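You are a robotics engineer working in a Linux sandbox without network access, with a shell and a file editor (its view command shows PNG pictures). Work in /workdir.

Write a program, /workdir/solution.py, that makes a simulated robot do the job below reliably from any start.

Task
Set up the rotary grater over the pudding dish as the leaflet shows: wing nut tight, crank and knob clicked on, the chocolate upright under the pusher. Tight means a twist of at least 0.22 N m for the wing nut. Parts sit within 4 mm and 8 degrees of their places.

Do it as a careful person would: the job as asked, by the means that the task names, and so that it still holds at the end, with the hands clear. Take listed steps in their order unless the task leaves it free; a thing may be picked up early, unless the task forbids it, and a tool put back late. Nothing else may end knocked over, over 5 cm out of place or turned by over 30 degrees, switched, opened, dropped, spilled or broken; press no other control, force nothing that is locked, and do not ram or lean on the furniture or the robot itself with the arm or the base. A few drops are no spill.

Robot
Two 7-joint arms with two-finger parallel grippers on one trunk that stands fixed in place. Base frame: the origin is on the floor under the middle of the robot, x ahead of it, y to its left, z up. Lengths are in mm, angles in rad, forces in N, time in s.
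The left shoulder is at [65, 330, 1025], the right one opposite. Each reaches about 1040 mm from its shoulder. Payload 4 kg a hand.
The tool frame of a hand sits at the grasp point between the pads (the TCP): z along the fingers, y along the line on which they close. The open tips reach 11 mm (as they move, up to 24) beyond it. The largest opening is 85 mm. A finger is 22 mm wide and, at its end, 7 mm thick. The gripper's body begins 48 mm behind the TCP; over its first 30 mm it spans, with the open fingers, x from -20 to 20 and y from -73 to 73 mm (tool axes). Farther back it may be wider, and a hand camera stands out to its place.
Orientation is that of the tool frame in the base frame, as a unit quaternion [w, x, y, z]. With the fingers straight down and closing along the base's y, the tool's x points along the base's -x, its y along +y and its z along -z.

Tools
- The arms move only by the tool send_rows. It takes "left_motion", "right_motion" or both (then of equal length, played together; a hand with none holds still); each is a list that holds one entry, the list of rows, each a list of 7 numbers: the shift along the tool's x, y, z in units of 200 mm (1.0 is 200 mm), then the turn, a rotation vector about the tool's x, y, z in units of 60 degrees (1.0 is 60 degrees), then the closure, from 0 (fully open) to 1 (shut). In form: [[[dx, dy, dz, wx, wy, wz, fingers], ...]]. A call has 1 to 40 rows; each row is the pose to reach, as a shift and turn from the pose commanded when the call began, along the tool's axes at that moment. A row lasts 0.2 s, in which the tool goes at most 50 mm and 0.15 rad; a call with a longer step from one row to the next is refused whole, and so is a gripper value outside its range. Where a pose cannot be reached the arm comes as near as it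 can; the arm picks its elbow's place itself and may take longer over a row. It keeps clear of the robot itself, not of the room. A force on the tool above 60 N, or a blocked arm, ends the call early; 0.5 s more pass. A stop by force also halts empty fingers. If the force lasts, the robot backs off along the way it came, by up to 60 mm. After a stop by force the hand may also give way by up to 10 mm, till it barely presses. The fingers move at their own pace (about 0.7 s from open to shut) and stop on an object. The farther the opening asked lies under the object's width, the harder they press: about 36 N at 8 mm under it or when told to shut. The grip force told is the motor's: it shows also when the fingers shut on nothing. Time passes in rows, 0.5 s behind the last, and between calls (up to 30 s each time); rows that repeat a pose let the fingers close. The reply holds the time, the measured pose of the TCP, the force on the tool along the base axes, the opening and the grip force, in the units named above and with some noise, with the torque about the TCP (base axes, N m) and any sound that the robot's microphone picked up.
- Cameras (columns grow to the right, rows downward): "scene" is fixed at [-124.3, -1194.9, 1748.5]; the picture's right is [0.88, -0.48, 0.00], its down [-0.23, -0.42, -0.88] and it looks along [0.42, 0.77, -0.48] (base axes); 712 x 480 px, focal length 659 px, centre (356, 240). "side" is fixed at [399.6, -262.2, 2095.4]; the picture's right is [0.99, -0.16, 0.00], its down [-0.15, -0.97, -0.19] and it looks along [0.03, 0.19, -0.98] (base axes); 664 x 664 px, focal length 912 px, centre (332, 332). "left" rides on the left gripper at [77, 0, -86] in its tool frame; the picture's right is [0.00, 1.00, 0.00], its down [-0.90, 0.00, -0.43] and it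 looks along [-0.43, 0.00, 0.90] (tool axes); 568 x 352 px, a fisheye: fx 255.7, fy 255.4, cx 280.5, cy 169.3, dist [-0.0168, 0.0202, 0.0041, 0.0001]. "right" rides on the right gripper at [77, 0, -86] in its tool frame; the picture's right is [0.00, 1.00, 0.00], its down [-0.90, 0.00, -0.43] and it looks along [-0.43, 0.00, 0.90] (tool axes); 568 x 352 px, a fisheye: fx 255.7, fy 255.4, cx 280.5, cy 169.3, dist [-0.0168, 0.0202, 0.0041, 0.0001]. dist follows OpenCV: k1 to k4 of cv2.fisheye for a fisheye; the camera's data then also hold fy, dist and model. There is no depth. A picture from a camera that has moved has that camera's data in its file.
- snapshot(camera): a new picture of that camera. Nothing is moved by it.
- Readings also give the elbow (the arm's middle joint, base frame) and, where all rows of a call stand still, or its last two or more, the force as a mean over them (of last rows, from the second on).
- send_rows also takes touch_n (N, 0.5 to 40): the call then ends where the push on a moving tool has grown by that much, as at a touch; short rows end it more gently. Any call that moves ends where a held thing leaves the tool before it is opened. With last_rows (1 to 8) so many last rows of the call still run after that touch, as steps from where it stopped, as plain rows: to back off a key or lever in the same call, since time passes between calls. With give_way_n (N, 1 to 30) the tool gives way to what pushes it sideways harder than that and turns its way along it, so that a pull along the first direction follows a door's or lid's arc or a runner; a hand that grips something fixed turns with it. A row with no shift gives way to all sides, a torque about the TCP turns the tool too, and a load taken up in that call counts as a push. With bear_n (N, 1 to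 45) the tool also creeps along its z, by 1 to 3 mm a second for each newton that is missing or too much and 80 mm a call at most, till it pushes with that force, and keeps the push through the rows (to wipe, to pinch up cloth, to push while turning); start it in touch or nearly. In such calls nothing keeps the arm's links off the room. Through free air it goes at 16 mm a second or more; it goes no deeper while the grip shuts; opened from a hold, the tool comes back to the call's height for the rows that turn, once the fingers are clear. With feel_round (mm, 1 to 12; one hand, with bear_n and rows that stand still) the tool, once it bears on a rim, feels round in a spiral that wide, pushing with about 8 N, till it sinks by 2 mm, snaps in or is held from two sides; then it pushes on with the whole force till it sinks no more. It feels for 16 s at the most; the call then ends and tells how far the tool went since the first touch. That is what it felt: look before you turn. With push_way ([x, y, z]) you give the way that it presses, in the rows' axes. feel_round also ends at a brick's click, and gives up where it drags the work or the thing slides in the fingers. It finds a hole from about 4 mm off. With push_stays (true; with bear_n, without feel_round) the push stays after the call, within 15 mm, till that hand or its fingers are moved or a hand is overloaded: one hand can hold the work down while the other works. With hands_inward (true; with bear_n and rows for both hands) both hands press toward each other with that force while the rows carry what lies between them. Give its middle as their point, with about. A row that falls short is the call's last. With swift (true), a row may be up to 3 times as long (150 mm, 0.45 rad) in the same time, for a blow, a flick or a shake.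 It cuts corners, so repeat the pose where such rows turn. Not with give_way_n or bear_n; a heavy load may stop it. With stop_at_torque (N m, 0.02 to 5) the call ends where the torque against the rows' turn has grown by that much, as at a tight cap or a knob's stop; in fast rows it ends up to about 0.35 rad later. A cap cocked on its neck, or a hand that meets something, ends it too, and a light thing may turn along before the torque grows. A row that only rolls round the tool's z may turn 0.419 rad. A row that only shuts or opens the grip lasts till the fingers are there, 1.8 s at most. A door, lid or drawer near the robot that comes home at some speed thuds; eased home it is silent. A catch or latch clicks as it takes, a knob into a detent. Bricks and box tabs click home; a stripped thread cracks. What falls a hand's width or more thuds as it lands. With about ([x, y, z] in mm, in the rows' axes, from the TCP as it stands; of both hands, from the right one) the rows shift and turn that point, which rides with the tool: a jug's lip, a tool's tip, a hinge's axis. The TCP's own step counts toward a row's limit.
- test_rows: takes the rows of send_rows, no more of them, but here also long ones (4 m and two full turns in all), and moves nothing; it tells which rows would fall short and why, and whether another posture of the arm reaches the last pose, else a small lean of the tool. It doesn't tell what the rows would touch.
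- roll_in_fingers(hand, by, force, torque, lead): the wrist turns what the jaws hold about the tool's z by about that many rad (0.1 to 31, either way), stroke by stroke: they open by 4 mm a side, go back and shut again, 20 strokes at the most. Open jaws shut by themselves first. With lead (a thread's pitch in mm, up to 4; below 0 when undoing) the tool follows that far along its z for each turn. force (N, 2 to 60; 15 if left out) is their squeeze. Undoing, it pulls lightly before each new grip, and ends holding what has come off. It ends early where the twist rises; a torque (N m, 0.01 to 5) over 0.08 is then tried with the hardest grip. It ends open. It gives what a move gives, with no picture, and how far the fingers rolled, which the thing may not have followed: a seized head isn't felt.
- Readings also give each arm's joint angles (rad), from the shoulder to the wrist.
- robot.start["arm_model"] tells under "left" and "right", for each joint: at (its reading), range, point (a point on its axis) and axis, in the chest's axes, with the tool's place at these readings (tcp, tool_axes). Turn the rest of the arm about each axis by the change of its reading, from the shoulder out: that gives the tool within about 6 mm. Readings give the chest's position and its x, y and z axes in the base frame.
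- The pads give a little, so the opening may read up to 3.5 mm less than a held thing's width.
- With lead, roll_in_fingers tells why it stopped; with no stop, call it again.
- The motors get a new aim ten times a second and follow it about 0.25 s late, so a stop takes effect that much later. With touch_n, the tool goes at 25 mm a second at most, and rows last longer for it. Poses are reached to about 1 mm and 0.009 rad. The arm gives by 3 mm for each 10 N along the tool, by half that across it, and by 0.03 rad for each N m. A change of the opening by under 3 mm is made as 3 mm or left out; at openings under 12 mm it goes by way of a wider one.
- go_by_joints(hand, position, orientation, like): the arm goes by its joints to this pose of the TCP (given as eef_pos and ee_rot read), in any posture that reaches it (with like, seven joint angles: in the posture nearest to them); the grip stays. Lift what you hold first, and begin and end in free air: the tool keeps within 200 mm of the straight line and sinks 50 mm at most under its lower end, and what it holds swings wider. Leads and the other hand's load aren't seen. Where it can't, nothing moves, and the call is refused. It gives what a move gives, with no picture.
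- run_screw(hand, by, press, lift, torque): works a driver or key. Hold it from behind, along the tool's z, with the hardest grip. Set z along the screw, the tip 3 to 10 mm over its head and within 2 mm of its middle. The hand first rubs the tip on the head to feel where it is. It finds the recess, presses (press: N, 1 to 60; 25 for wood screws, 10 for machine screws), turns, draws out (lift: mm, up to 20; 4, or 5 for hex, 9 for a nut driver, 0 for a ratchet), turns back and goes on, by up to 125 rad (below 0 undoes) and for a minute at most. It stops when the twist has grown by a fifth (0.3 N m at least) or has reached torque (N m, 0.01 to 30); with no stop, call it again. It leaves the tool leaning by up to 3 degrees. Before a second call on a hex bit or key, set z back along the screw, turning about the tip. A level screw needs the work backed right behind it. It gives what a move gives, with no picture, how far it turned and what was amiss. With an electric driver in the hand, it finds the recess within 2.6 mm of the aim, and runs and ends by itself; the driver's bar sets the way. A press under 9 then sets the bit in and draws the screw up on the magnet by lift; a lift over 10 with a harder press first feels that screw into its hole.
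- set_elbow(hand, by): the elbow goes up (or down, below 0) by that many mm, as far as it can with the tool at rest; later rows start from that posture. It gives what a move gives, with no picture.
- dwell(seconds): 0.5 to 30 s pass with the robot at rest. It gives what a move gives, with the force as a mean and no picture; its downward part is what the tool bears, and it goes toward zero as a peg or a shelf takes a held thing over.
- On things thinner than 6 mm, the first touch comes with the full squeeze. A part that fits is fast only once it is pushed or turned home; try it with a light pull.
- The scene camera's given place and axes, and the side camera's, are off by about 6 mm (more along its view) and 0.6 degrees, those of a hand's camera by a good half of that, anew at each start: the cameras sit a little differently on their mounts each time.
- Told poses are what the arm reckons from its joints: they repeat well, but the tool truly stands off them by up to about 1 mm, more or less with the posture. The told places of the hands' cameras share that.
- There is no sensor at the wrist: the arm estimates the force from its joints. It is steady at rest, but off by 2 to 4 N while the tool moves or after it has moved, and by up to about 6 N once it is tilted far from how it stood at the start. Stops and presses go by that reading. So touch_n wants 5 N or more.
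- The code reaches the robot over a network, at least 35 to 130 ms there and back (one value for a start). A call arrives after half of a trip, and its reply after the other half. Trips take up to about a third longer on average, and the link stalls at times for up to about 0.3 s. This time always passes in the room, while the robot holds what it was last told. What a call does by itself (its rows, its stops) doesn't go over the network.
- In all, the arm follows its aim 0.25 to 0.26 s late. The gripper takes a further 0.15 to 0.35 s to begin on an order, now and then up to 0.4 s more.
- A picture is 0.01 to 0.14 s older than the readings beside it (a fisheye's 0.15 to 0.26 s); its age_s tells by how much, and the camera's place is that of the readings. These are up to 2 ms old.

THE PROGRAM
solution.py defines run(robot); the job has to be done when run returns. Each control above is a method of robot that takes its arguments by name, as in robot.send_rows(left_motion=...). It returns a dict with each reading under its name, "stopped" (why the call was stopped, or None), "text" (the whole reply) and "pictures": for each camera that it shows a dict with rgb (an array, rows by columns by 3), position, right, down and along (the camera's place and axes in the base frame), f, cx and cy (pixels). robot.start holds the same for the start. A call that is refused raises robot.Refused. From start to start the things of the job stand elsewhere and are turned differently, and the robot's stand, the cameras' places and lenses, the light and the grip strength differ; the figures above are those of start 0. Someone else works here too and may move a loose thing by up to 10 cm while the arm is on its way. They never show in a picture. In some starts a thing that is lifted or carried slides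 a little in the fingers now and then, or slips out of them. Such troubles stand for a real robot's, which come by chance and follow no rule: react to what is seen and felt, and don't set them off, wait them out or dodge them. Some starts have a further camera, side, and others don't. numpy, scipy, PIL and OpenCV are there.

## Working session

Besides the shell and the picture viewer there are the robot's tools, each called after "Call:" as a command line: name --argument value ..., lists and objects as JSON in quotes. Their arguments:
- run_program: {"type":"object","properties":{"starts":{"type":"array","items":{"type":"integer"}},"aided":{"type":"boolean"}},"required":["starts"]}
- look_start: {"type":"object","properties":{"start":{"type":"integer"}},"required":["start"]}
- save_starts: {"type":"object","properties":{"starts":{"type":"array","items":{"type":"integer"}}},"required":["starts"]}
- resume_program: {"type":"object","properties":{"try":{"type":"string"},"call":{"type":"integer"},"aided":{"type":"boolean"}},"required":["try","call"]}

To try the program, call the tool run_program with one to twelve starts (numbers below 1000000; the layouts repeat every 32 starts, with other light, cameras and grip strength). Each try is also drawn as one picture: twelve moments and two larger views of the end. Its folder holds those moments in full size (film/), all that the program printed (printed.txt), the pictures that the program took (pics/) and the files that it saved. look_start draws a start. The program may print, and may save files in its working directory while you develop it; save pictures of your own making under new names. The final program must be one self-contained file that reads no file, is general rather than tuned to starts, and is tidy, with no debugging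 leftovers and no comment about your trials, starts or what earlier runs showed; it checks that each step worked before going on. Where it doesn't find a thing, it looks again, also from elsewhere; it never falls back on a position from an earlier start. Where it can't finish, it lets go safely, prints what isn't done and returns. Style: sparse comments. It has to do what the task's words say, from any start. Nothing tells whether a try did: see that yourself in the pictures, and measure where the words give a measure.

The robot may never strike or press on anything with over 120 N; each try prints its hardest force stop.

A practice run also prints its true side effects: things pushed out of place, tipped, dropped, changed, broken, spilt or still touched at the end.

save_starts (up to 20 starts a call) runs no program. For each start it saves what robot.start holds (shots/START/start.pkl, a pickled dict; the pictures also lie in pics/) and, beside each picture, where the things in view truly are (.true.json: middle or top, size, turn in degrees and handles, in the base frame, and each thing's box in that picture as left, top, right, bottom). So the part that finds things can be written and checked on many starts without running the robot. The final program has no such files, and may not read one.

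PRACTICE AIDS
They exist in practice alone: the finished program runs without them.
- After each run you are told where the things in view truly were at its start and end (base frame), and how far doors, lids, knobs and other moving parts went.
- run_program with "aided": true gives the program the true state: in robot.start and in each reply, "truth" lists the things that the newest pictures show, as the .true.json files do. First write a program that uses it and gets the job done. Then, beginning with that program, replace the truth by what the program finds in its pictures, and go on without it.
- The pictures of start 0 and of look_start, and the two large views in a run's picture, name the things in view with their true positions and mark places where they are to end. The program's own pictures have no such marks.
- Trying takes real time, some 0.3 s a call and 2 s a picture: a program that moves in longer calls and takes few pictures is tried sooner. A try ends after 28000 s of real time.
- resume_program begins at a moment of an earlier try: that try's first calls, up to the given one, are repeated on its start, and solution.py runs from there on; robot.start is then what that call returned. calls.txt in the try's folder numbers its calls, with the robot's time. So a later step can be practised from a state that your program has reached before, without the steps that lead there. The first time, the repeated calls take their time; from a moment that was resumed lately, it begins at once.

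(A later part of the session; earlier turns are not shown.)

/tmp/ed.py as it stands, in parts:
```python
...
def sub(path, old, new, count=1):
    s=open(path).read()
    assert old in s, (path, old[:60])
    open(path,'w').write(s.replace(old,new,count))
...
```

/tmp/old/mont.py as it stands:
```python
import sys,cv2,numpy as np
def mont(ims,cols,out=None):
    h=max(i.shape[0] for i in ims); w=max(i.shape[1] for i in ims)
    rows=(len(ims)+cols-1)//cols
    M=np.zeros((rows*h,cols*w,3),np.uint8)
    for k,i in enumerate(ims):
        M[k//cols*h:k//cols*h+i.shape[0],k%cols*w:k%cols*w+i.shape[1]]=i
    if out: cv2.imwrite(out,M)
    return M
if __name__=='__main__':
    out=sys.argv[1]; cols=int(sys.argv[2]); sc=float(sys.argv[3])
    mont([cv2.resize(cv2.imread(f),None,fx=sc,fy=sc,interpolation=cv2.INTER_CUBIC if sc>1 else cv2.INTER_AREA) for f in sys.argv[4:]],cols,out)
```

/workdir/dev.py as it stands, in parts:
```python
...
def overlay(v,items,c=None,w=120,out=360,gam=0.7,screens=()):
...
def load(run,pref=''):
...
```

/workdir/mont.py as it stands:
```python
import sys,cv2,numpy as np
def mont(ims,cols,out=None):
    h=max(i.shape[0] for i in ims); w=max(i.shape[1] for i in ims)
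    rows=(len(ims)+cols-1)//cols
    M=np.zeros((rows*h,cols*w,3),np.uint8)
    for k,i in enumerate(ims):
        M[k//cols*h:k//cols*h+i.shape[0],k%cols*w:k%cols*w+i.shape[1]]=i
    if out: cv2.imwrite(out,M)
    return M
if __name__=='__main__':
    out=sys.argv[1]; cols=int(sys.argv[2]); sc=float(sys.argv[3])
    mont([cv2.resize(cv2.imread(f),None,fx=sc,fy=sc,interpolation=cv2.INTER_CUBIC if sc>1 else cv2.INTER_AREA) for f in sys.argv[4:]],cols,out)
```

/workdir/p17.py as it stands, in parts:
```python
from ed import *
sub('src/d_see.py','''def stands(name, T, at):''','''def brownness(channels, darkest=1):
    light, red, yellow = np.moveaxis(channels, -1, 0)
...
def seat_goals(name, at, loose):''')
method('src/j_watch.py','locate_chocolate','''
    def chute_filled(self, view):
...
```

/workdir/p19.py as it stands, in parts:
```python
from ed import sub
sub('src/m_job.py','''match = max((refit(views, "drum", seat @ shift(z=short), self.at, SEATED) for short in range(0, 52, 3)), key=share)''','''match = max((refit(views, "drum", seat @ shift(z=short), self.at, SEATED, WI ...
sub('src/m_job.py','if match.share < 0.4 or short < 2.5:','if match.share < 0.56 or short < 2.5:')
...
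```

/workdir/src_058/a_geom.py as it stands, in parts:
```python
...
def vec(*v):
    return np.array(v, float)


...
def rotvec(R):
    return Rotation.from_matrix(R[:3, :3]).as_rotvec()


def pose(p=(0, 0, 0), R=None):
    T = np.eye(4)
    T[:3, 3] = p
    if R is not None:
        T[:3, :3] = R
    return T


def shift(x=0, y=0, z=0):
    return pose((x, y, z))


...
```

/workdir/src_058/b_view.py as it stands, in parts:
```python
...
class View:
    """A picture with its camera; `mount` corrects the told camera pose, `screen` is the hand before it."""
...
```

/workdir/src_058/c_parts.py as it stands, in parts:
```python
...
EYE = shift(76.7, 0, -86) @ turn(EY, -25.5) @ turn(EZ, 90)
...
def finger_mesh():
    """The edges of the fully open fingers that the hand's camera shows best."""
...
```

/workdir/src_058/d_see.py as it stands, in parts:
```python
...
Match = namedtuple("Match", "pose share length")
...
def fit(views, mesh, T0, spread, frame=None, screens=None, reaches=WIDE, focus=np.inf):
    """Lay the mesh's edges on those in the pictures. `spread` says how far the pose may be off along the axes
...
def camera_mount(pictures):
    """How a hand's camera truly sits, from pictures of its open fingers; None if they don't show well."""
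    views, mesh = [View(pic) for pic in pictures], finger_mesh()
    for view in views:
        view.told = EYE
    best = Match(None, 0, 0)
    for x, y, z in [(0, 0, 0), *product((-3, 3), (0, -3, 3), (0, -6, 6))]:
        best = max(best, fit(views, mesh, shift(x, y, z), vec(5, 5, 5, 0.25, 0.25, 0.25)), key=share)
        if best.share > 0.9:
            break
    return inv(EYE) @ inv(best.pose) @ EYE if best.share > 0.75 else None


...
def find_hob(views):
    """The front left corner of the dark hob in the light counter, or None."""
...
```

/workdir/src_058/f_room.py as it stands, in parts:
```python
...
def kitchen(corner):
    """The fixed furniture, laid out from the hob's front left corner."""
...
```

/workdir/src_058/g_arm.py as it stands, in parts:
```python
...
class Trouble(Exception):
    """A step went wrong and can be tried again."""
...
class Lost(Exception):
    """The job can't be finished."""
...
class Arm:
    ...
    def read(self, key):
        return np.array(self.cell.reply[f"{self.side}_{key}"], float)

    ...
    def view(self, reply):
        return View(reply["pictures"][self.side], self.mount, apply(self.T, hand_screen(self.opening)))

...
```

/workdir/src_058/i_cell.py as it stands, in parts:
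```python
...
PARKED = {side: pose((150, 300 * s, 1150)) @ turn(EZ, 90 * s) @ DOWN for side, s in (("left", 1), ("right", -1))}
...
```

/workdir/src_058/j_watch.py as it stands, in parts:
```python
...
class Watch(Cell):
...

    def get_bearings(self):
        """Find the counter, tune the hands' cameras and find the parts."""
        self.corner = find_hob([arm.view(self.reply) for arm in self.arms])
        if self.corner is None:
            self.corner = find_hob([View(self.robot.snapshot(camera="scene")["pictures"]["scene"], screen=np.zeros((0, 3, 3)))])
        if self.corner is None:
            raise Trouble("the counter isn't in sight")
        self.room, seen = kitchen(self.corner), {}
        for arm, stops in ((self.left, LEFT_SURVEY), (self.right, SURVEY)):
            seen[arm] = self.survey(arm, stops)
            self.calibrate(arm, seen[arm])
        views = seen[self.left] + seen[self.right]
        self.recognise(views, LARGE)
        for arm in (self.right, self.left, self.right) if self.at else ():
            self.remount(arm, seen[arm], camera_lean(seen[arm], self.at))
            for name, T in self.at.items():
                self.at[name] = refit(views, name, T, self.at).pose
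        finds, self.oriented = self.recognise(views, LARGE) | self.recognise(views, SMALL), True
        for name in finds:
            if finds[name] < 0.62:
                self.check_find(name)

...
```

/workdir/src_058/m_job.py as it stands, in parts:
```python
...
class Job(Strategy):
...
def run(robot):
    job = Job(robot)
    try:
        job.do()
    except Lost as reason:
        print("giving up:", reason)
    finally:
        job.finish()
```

View /workdir/v/o.png

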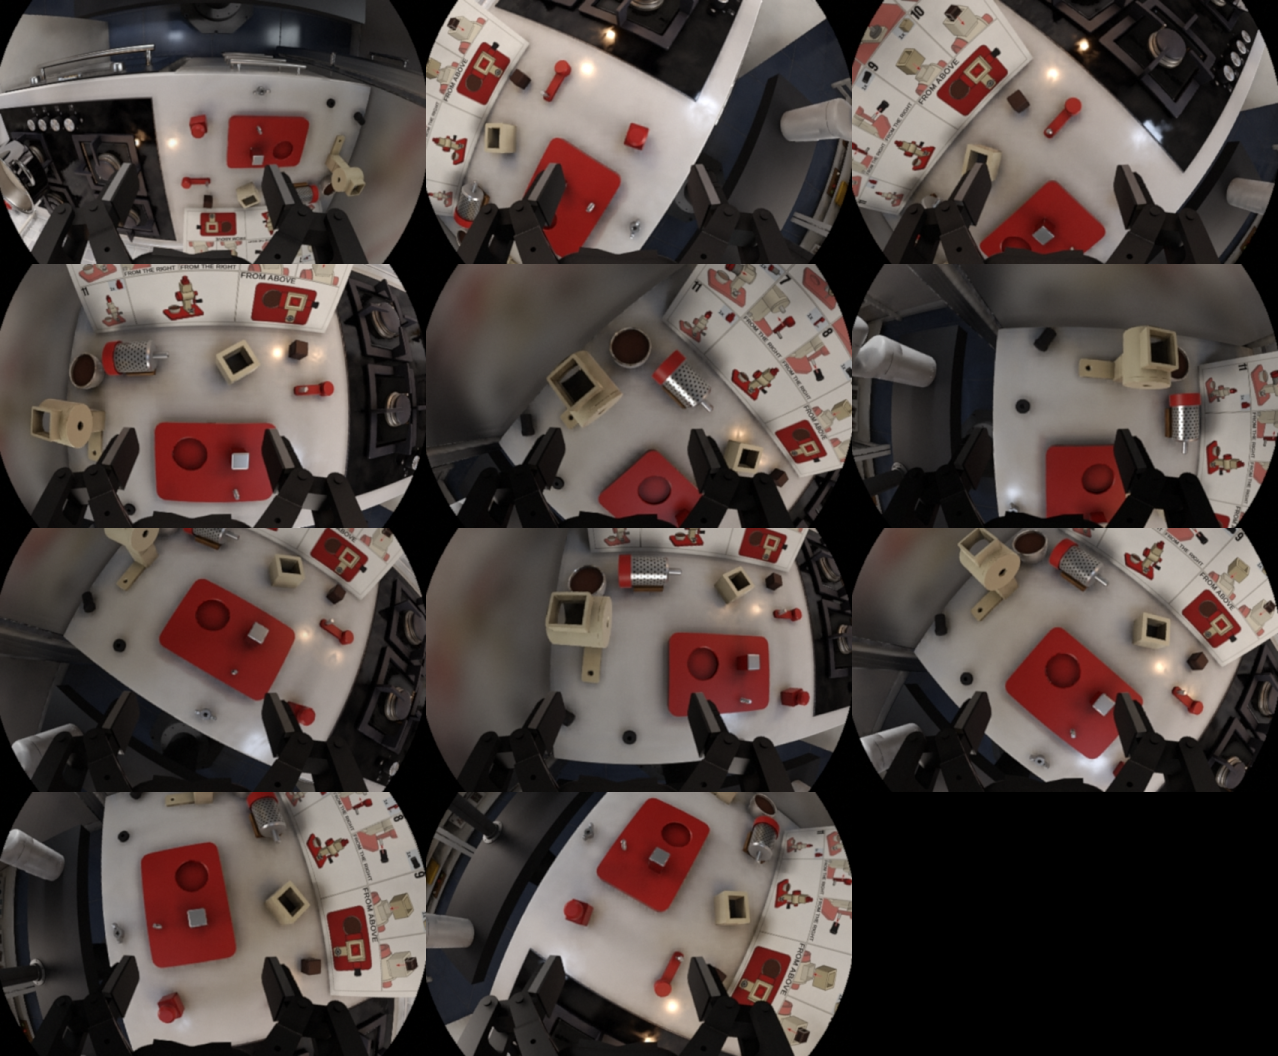

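```bash
cd /workdir && cat runs/058_start126/pics/032_right.json | cut -c1-700; echo; cat > v/c1.py <<'E'
exec(open('/workdir/dev.py').read())
def pics(run,side,n):
    P=[]
    for f in sorted(glob.glob(f'runs/{run}/pics/*_{side}.png'))[1:n+1]:
        d=json.load(open(f[:-4]+'.json')); d['rgb']=cv2.imread(f)[...,::-1].copy(); P.append(d)
    return P
if __name__=='__main__':
    P=pics('058_start126','right',6)
    views,mesh=[View(p) for p in P],finger_mesh()
    for v in views: v.told=EYE
    best=None
    for x,y,z in [(0,0,0),*product((-3,3),(0,-3,3),(0,-6,6))]:
        m=fit(views,mesh,shift(x,y,z),vec(5,5,5,.25,.25,.25)); print((x,y,z),round(m.share,2),m.pose[:3,3],np.degrees(rotvec(m.pose)))
        best=m if best is None or m.share>best.share else best
    print([round(fit([v],mesh,best.pose,vec(.1,.1,.1,.05,.05,.05),reaches=(1.5,)).share,2) for v in views])
    ims=[overlay(v,[(mesh,best.pose)],c=(cx,270),w=170,out=425) for v in (views[0],views[2],views[3]) for cx in (150,410)]
    cv2.imwrite('v/o.png',np.vstack([np.hstack(ims[::2]),np.hstack(ims[1::2])]))
E
./py v/c1.py; grep -n "^def finger_mesh" -A16 src/*.py
```

```text
{"position": [449.6, -46.3, 1187.8], "right": [-0.8661, -0.4998, 0.0041], "down": [-0.4984, 0.863, -0.083], "along": [0.038, -0.0739, -0.9965], "f": 255.7, "cx": 280.5, "cy": 169.3, "fy": 255.4, "dist": [-0.0168, 0.0202, 0.0041, 0.0001], "model": "fisheye", "age_s": 0.225}

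(0, 0, 0) 0.18 [-1.62 -0.38  0.47] [ 0.17 -0.04 -0.09]
(-3, 0, 0) 0.24 [-1.5  -0.26 -4.29] [-0.04 -0.02  0.11]
(-3, 0, -6) 0.24 [-1.42 -0.18 -4.69] [-0.16  0.06  0.24]
(-3, 0, 6) 0.14 [-2.75  0.43  3.84] [ 0.03 -0.02 -0.01]
(-3, -3, 0) 0.59 [-0.61 -4.69 -5.17] [ 0.1  -0.24  0.15]
(-3, -3, -6) 0.58 [-0.6  -4.68 -5.24] [ 0.07 -0.19  0.15]
(-3, -3, 6) 0.34 [-0.76 -4.92  6.29] [ 0.28 -0.05 -0.05]
(-3, 3, 0) 0.23 [-7.88  3.81  0.67] [ 0.1  -0.04 -0.02]
(-3, 3, -6) 0.27 [-7.85  3.81 -4.88] [ 0.16 -0.09 -0.01]
(-3, 3, 6) 0.19 [-1.53  3.87  4.63] [-0.13 -0.02  0.19]
(3, 0, 0) 0.28 [ 5.73 -0.05 -4.59] [-0.01 -0.04 -0.  ]
(3, 0, -6) 0.26 [ 5.71 -0.06 -8.26] [-0.06 -0.04 -0.04]
(3, 0, 6) 0.22 [ 5.69 -0.13  6.8 ] [ 0.1  -0.01 -0.1 ]
(3, -3, 0) 0.22 [ 2.1  -2.69 -0.42] [-0.06 -0.03  0.04]
(3, -3, -6) 0.46 [ 2.16 -2.72 -8.8 ] [ 0.11 -0.11  0.07]
(3, -3, 6) 0.22 [ 1.07 -3.52 10.56] [ 0.12  0.02 -0.07]
(3, 3, 0) 0.2 [1.59 2.2  0.42] [-0.05 -0.    0.08]
(3, 3, -6) 0.19 [ 1.74  2.11 -6.89] [-0.03 -0.02  0.06]
(3, 3, 6) 0.2 [ 1.53  2.09 11.2 ] [ 0.01 -0.02  0.04]
[np.float64(0.58), np.float64(0.58), np.float64(0.59), np.float64(0.58), np.float64(0.51), np.float64(0.56)]
src/c_parts.py:139:def finger_mesh():
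src/c_parts.py-140-    """The edges of the fully open fingers that the hand's camera shows best."""
src/c_parts.py-141-    a, b, c, d = vec(11, 49.04, 7.06), vec(11, 44.16, 6.5), vec(11, 41.11, 6.88), vec(-11, 42.82, 10.46)
src/c_parts.py-142-    e, f, g = vec(-11, 42.75, -29), vec(11, 44.11, -27.09), vec(11, 49.77, -27.17)
src/c_parts.py-143-    spans = [(a, c, 0.12, 0.88)] * 4 + [(c, d, 0.12, 0.85), (f, g, 0.1, 0.9)] * 2 + [(d, e, 0.1, 0.6), (b, f, 0.05, 0.9), (a, g, 0.03, 0.25)]
src/c_parts.py-144-    edges = np.array([[p + s0 * (q - p), p + s1 * (q - p)] for p, q, s0, s1 in spans])
src/c_parts.py-145-    edges = np.r_[edges, edges * vec(1, -1, 1)]
src/c_parts.py-146-    return Mesh(np.zeros((0, 3, 3)), edges, np.tile([EX, -EX], (len(edges), 1, 1)))
src/c_parts.py-147-
src/c_parts.py-148-
src/c_parts.py-149-def hand_clearance(T, opening, points):
src/c_parts.py-150-    """Distance of the nearest point from the hand at T; the fingers may come 3 mm nearer than the rest."""
src/c_parts.py-151-    P = apply(inv(T), points)
src/c_parts.py-152-    P = P[(np.abs(P[:, 0] - 22) < 95) & (np.abs(P[:, 1]) < 100) & (P[:, 2] < 40)].astype(np.float32)
src/c_parts.py-153-    if not len(P):
src/c_parts.py-154-        return 15
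src/c_parts.py-155-    boxes = hand_boxes(opening).astype(np.float32)
```

View /workdir/v/o.png

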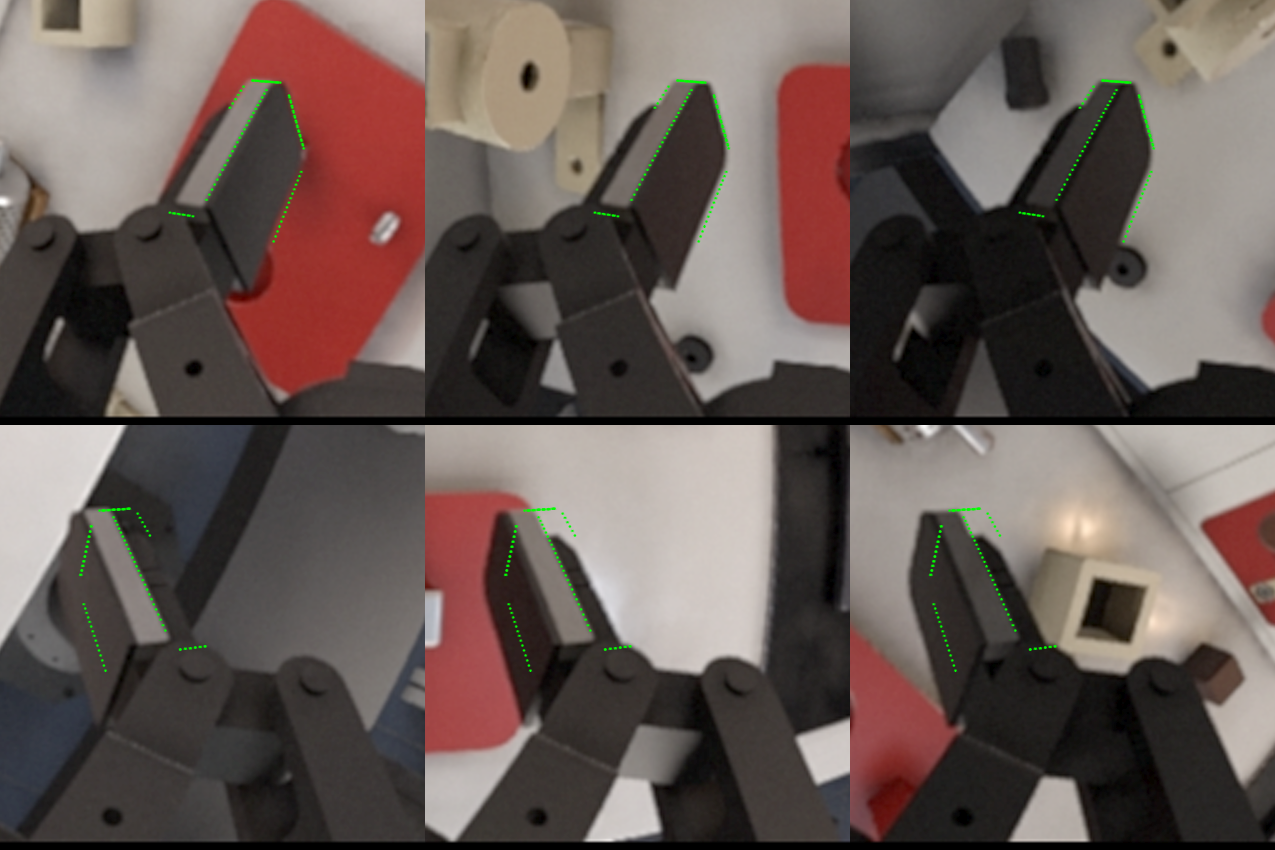

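```bash
cd /workdir && cat > v/c2.py <<'E'
__name__='x'
exec(open('/workdir/v/c1.py').read())
import time
def search_mount(P,seeds):
    views,mesh=[View(p) for p in P],finger_mesh()
    for v in views: v.told=EYE
    best=Match(None,0,0)
    for k,s in enumerate(seeds):
        best=max(best,fit(views,mesh,shift(*s),vec(5,5,5,.25,.25,.25)),key=share)
        if best.share>0.9: break
    return best,k
seeds=sorted(product(range(-9,10,3),range(-9,10,3),(-12,-6,0,6,12)),key=lambda s:np.linalg.norm(s*vec(1,1,0.7)))
print(len(seeds))
t=time.time(); b,k=search_mount(pics('058_start126','right',6),seeds); print(b.share,b.pose[:3,3],np.degrees(rotvec(b.pose)),k,time.time()-t)
out=[]
for d in sorted(glob.glob('runs/05[158]_start*')):
    for side,n in (('left',3),('right',6)):
        t=time.time(); b,k=search_mount(pics(d[5:],side,n),seeds[:120]); out.append((*b.pose[:3,3],b.share,k,time.time()-t))
        if k>12 or b.share<0.9: print(d,side,np.array(out[-1]))
out=np.array(out); print(out.mean(0),out.std(0),out.min(0),out.max(0))
E
timeout 500 ./py v/c2.py
```

```text
245
0.9290611380525551 [-4.53 -7.53  0.06] [-0.04 -0.31  0.14] 28 1.945319414138794
runs/058_start123 right [  0.59  -1.02  -2.64   0.9  119.     7.46]
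runs/058_start126 right [-4.53 -7.53  0.06  0.93 28.    1.82]
[-0.47 -0.52  1.59  0.97  3.06  0.27] [ 2.61  2.42  4.31  0.02 14.24  0.88] [-5.94 -7.53 -8.44  0.9   0.    0.06] [  4.93   4.74   8.55   0.99 119.     7.46]
```

```bash
cd /workdir && cat > p21.py <<'E'
from ed import sub
sub('src/d_see.py','''    best = Match(None, 0, 0)
    for x, y, z in [(0, 0, 0), *product((-3, 3), (0, -3, 3), (0, -6, 6))]:
        best = max(best, fit(views, mesh, shift(x, y, z), vec(5, 5, 5, 0.25, 0.25, 0.25)), key=share)
''','''    best, offsets = Match(None, 0, 0), product(range(-9, 10, 3), range(-9, 10, 3), range(-12, 13, 6))
    for offset in sorted(offsets, key=lambda offset: np.linalg.norm(offset * vec(1, 1, 0.7))):
        best = max(best, fit(views, mesh, shift(*offset), vec(5, 5, 5, 0.25, 0.25, 0.25)), key=share)
''')
sub('src/j_watch.py','''    def get_bearings(self):
        """Find the counter, tune the hands' cameras and find the parts."""
        self.corner = find_hob([arm.view(self.reply) for arm in self.arms])
        if self.corner is None:
            self.corner = find_hob([View(self.robot.snapshot(camera="scene")["pictures"]["scene"], screen=np.zeros((0, 3, 3)))])
        if self.corner is None:
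            raise Trouble("the counter isn't in sight")
        self.room, seen = kitchen(self.corner), {}
''','''    def find_counter(self):
        """Find the hob's corner in the first pictures: those of the hands' cameras, or else a fixed camera's."""
        start = self.robot.start
        fixed = [[View(pic, screen=np.zeros((0, 3, 3)))] for camera, pic in start["pictures"].items() if camera not in PARKED]
        for views in [[arm.view(start) for arm in self.arms], *fixed]:
            corner = find_hob(views)
            if corner is not None:
                return corner
        raise Lost("the counter isn't in sight")

    def get_bearings(self):
        """Find the counter, tune the hands' cameras and find the parts."""
        if self.corner is None:
            self.corner = self.find_counter()
        self.room, seen = kitchen(self.corner), {}
''')
sub('src/m_job.py','''    except Lost as reason:
        print("giving up:", reason)''','''    except Exception as reason:
        print("giving up:", reason)''')
E
./py p21.py && cat > v/c3.py <<'E'
__name__='x'
exec(open('/workdir/v/c1.py').read())
for s in range(32):
    st=start(s)
    class R: start=st
    j=Job(R()); c=j.find_counter()
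    fx={k:find_hob([View(p,screen=np.zeros((0,3,3)))]) for k,p in st['pictures'].items() if k not in PARKED}
    print(s,c,{k:(None if v is None else (v-c).round().tolist()) for k,v in fx.items()})
print(camera_mount(pics('058_start126','right',6)))
E
./py v/c3.py; timeout 300 ./py dry.py 30 2>&1 | tail -2
```

```text
0 [ 396 -322] {'scene': [-14, 28], 'side': [0, 14]}
1 [ 446 -356] {'scene': [-16, -40], 'side': [2, -4]}
2 [ 442 -260] {'scene': [-4, 2], 'side': [4, 0]}
3 [ 448 -224] {'scene': [4, 30], 'side': [4, 12]}
4 [ 494 -256] {'scene': [-24, -6], 'side': [-2, -10]}
5 [ 398 -162] {'scene': [6, 22], 'side': [288, 4]}
6 [ 498 -210] {'scene': [12, 8], 'side': [-4, 10]}
7 [ 448 -208] {'scene': [-16, -8], 'side': None}
8 [ 444 -310] {'scene': [-4, -10], 'side': [6, 2]}
9 [ 394 -308] {'scene': [4, 34], 'side': [-2, -10]}
10 [ 396 -258] {'scene': [4, 6], 'side': [-2, -8]}
11 [ 396 -266] {'scene': [-2, 10], 'side': [0, 12]}
12 [ 398 -162] {'scene': [-6, 4], 'side': None}
13 [ 392 -260] {'scene': [4, 32], 'side': None}
14 [ 448 -266] {'scene': [-14, 0], 'side': [-2, 10]}
15 [ 396 -266] {'scene': [-2, -6], 'side': None}
16 [ 394 -260] {'scene': [18, 18], 'side': None}
17 [ 398 -264] {'scene': [-16, 0], 'side': None}
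18 [ 496 -360] {'scene': [8, 46], 'side': [2, 6]}
19 [ 398 -264] {'scene': [-12, -4], 'side': [0, 4]}
20 [ 446 -162] {'scene': [-4, -4], 'side': [-2, 14]}
21 [ 394 -260] {'scene': [-22, -20], 'side': None}
22 [ 394 -260] {'scene': [6, 4], 'side': [-4, -4]}
23 [ 396 -264] {'scene': [-12, 14], 'side': [346, 4]}
24 [ 450 -220] {'scene': [-12, 12], 'side': [8, 22]}
25 [ 444 -214] {'scene': [20, 30], 'side': [10, 2]}
26 [ 396 -212] {'scene': [74, 10], 'side': [2, -2]}
27 [ 446 -264] {'scene': [6, 4], 'side': [-4, 6]}
28 [ 444 -210] {'scene': None, 'side': None}
29 [ 396 -358] {'scene': [2, 16], 'side': [2, -10]}
30 [ 392 -162] {'scene': [2, -6], 'side': [0, -2]}
31 [ 400 -208] {'scene': [-4, 12], 'side': [2, -150]}
[[ 1.    0.    0.    7.4 ]
 [-0.    1.   -0.01 -3.48]
 [-0.    0.01  1.   -2.2 ]
 [ 0.    0.    0.    1.  ]]
== 30 25s 252 houL | wasR | nutR | tightR45 | disL | druL | craR | knoR | hopL | choL | pusL []
```

```bash
cd /workdir && cat > p22.py <<'E'
from ed import sub
sub('src/j_watch.py','''or else a fixed camera's."""''','''or else the scene camera's."""''')
sub('src/j_watch.py','''        fixed = [[View(pic, screen=np.zeros((0, 3, 3)))] for camera, pic in start["pictures"].items() if camera not in PARKED]
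        for views in [[arm.view(start) for arm in self.arms], *fixed]:
''','''        for views in ([arm.view(start) for arm in self.arms], [View(start["pictures"]["scene"], screen=np.zeros((0, 3, 3)))]):
''')
E
./py p22.py && ./py v/c3.py | head -3 && timeout 300 ./py dry.py 30 2>&1 | tail -1; ./mk.sh final && ./py v/unused.py; cp -r src src_059; cp solution.py final_059.py; tail -10 solution.py
```

```text
0 [ 396 -322] {'scene': [-14, 28], 'side': [0, 14]}
1 [ 446 -356] {'scene': [-16, -40], 'side': [2, -4]}
2 [ 442 -260] {'scene': [-4, 2], 'side': [4, 0]}
== 30 26s 252 houL | wasR | nutR | tightR45 | disL | druL | craR | knoR | hopL | choL | pusL []
import numpy
def __add__
146 2505


def run(robot):
    job = Job(robot)
    try:
        job.do()
    except Exception as reason:
        print("giving up:", reason)
    finally:
        job.finish()
```

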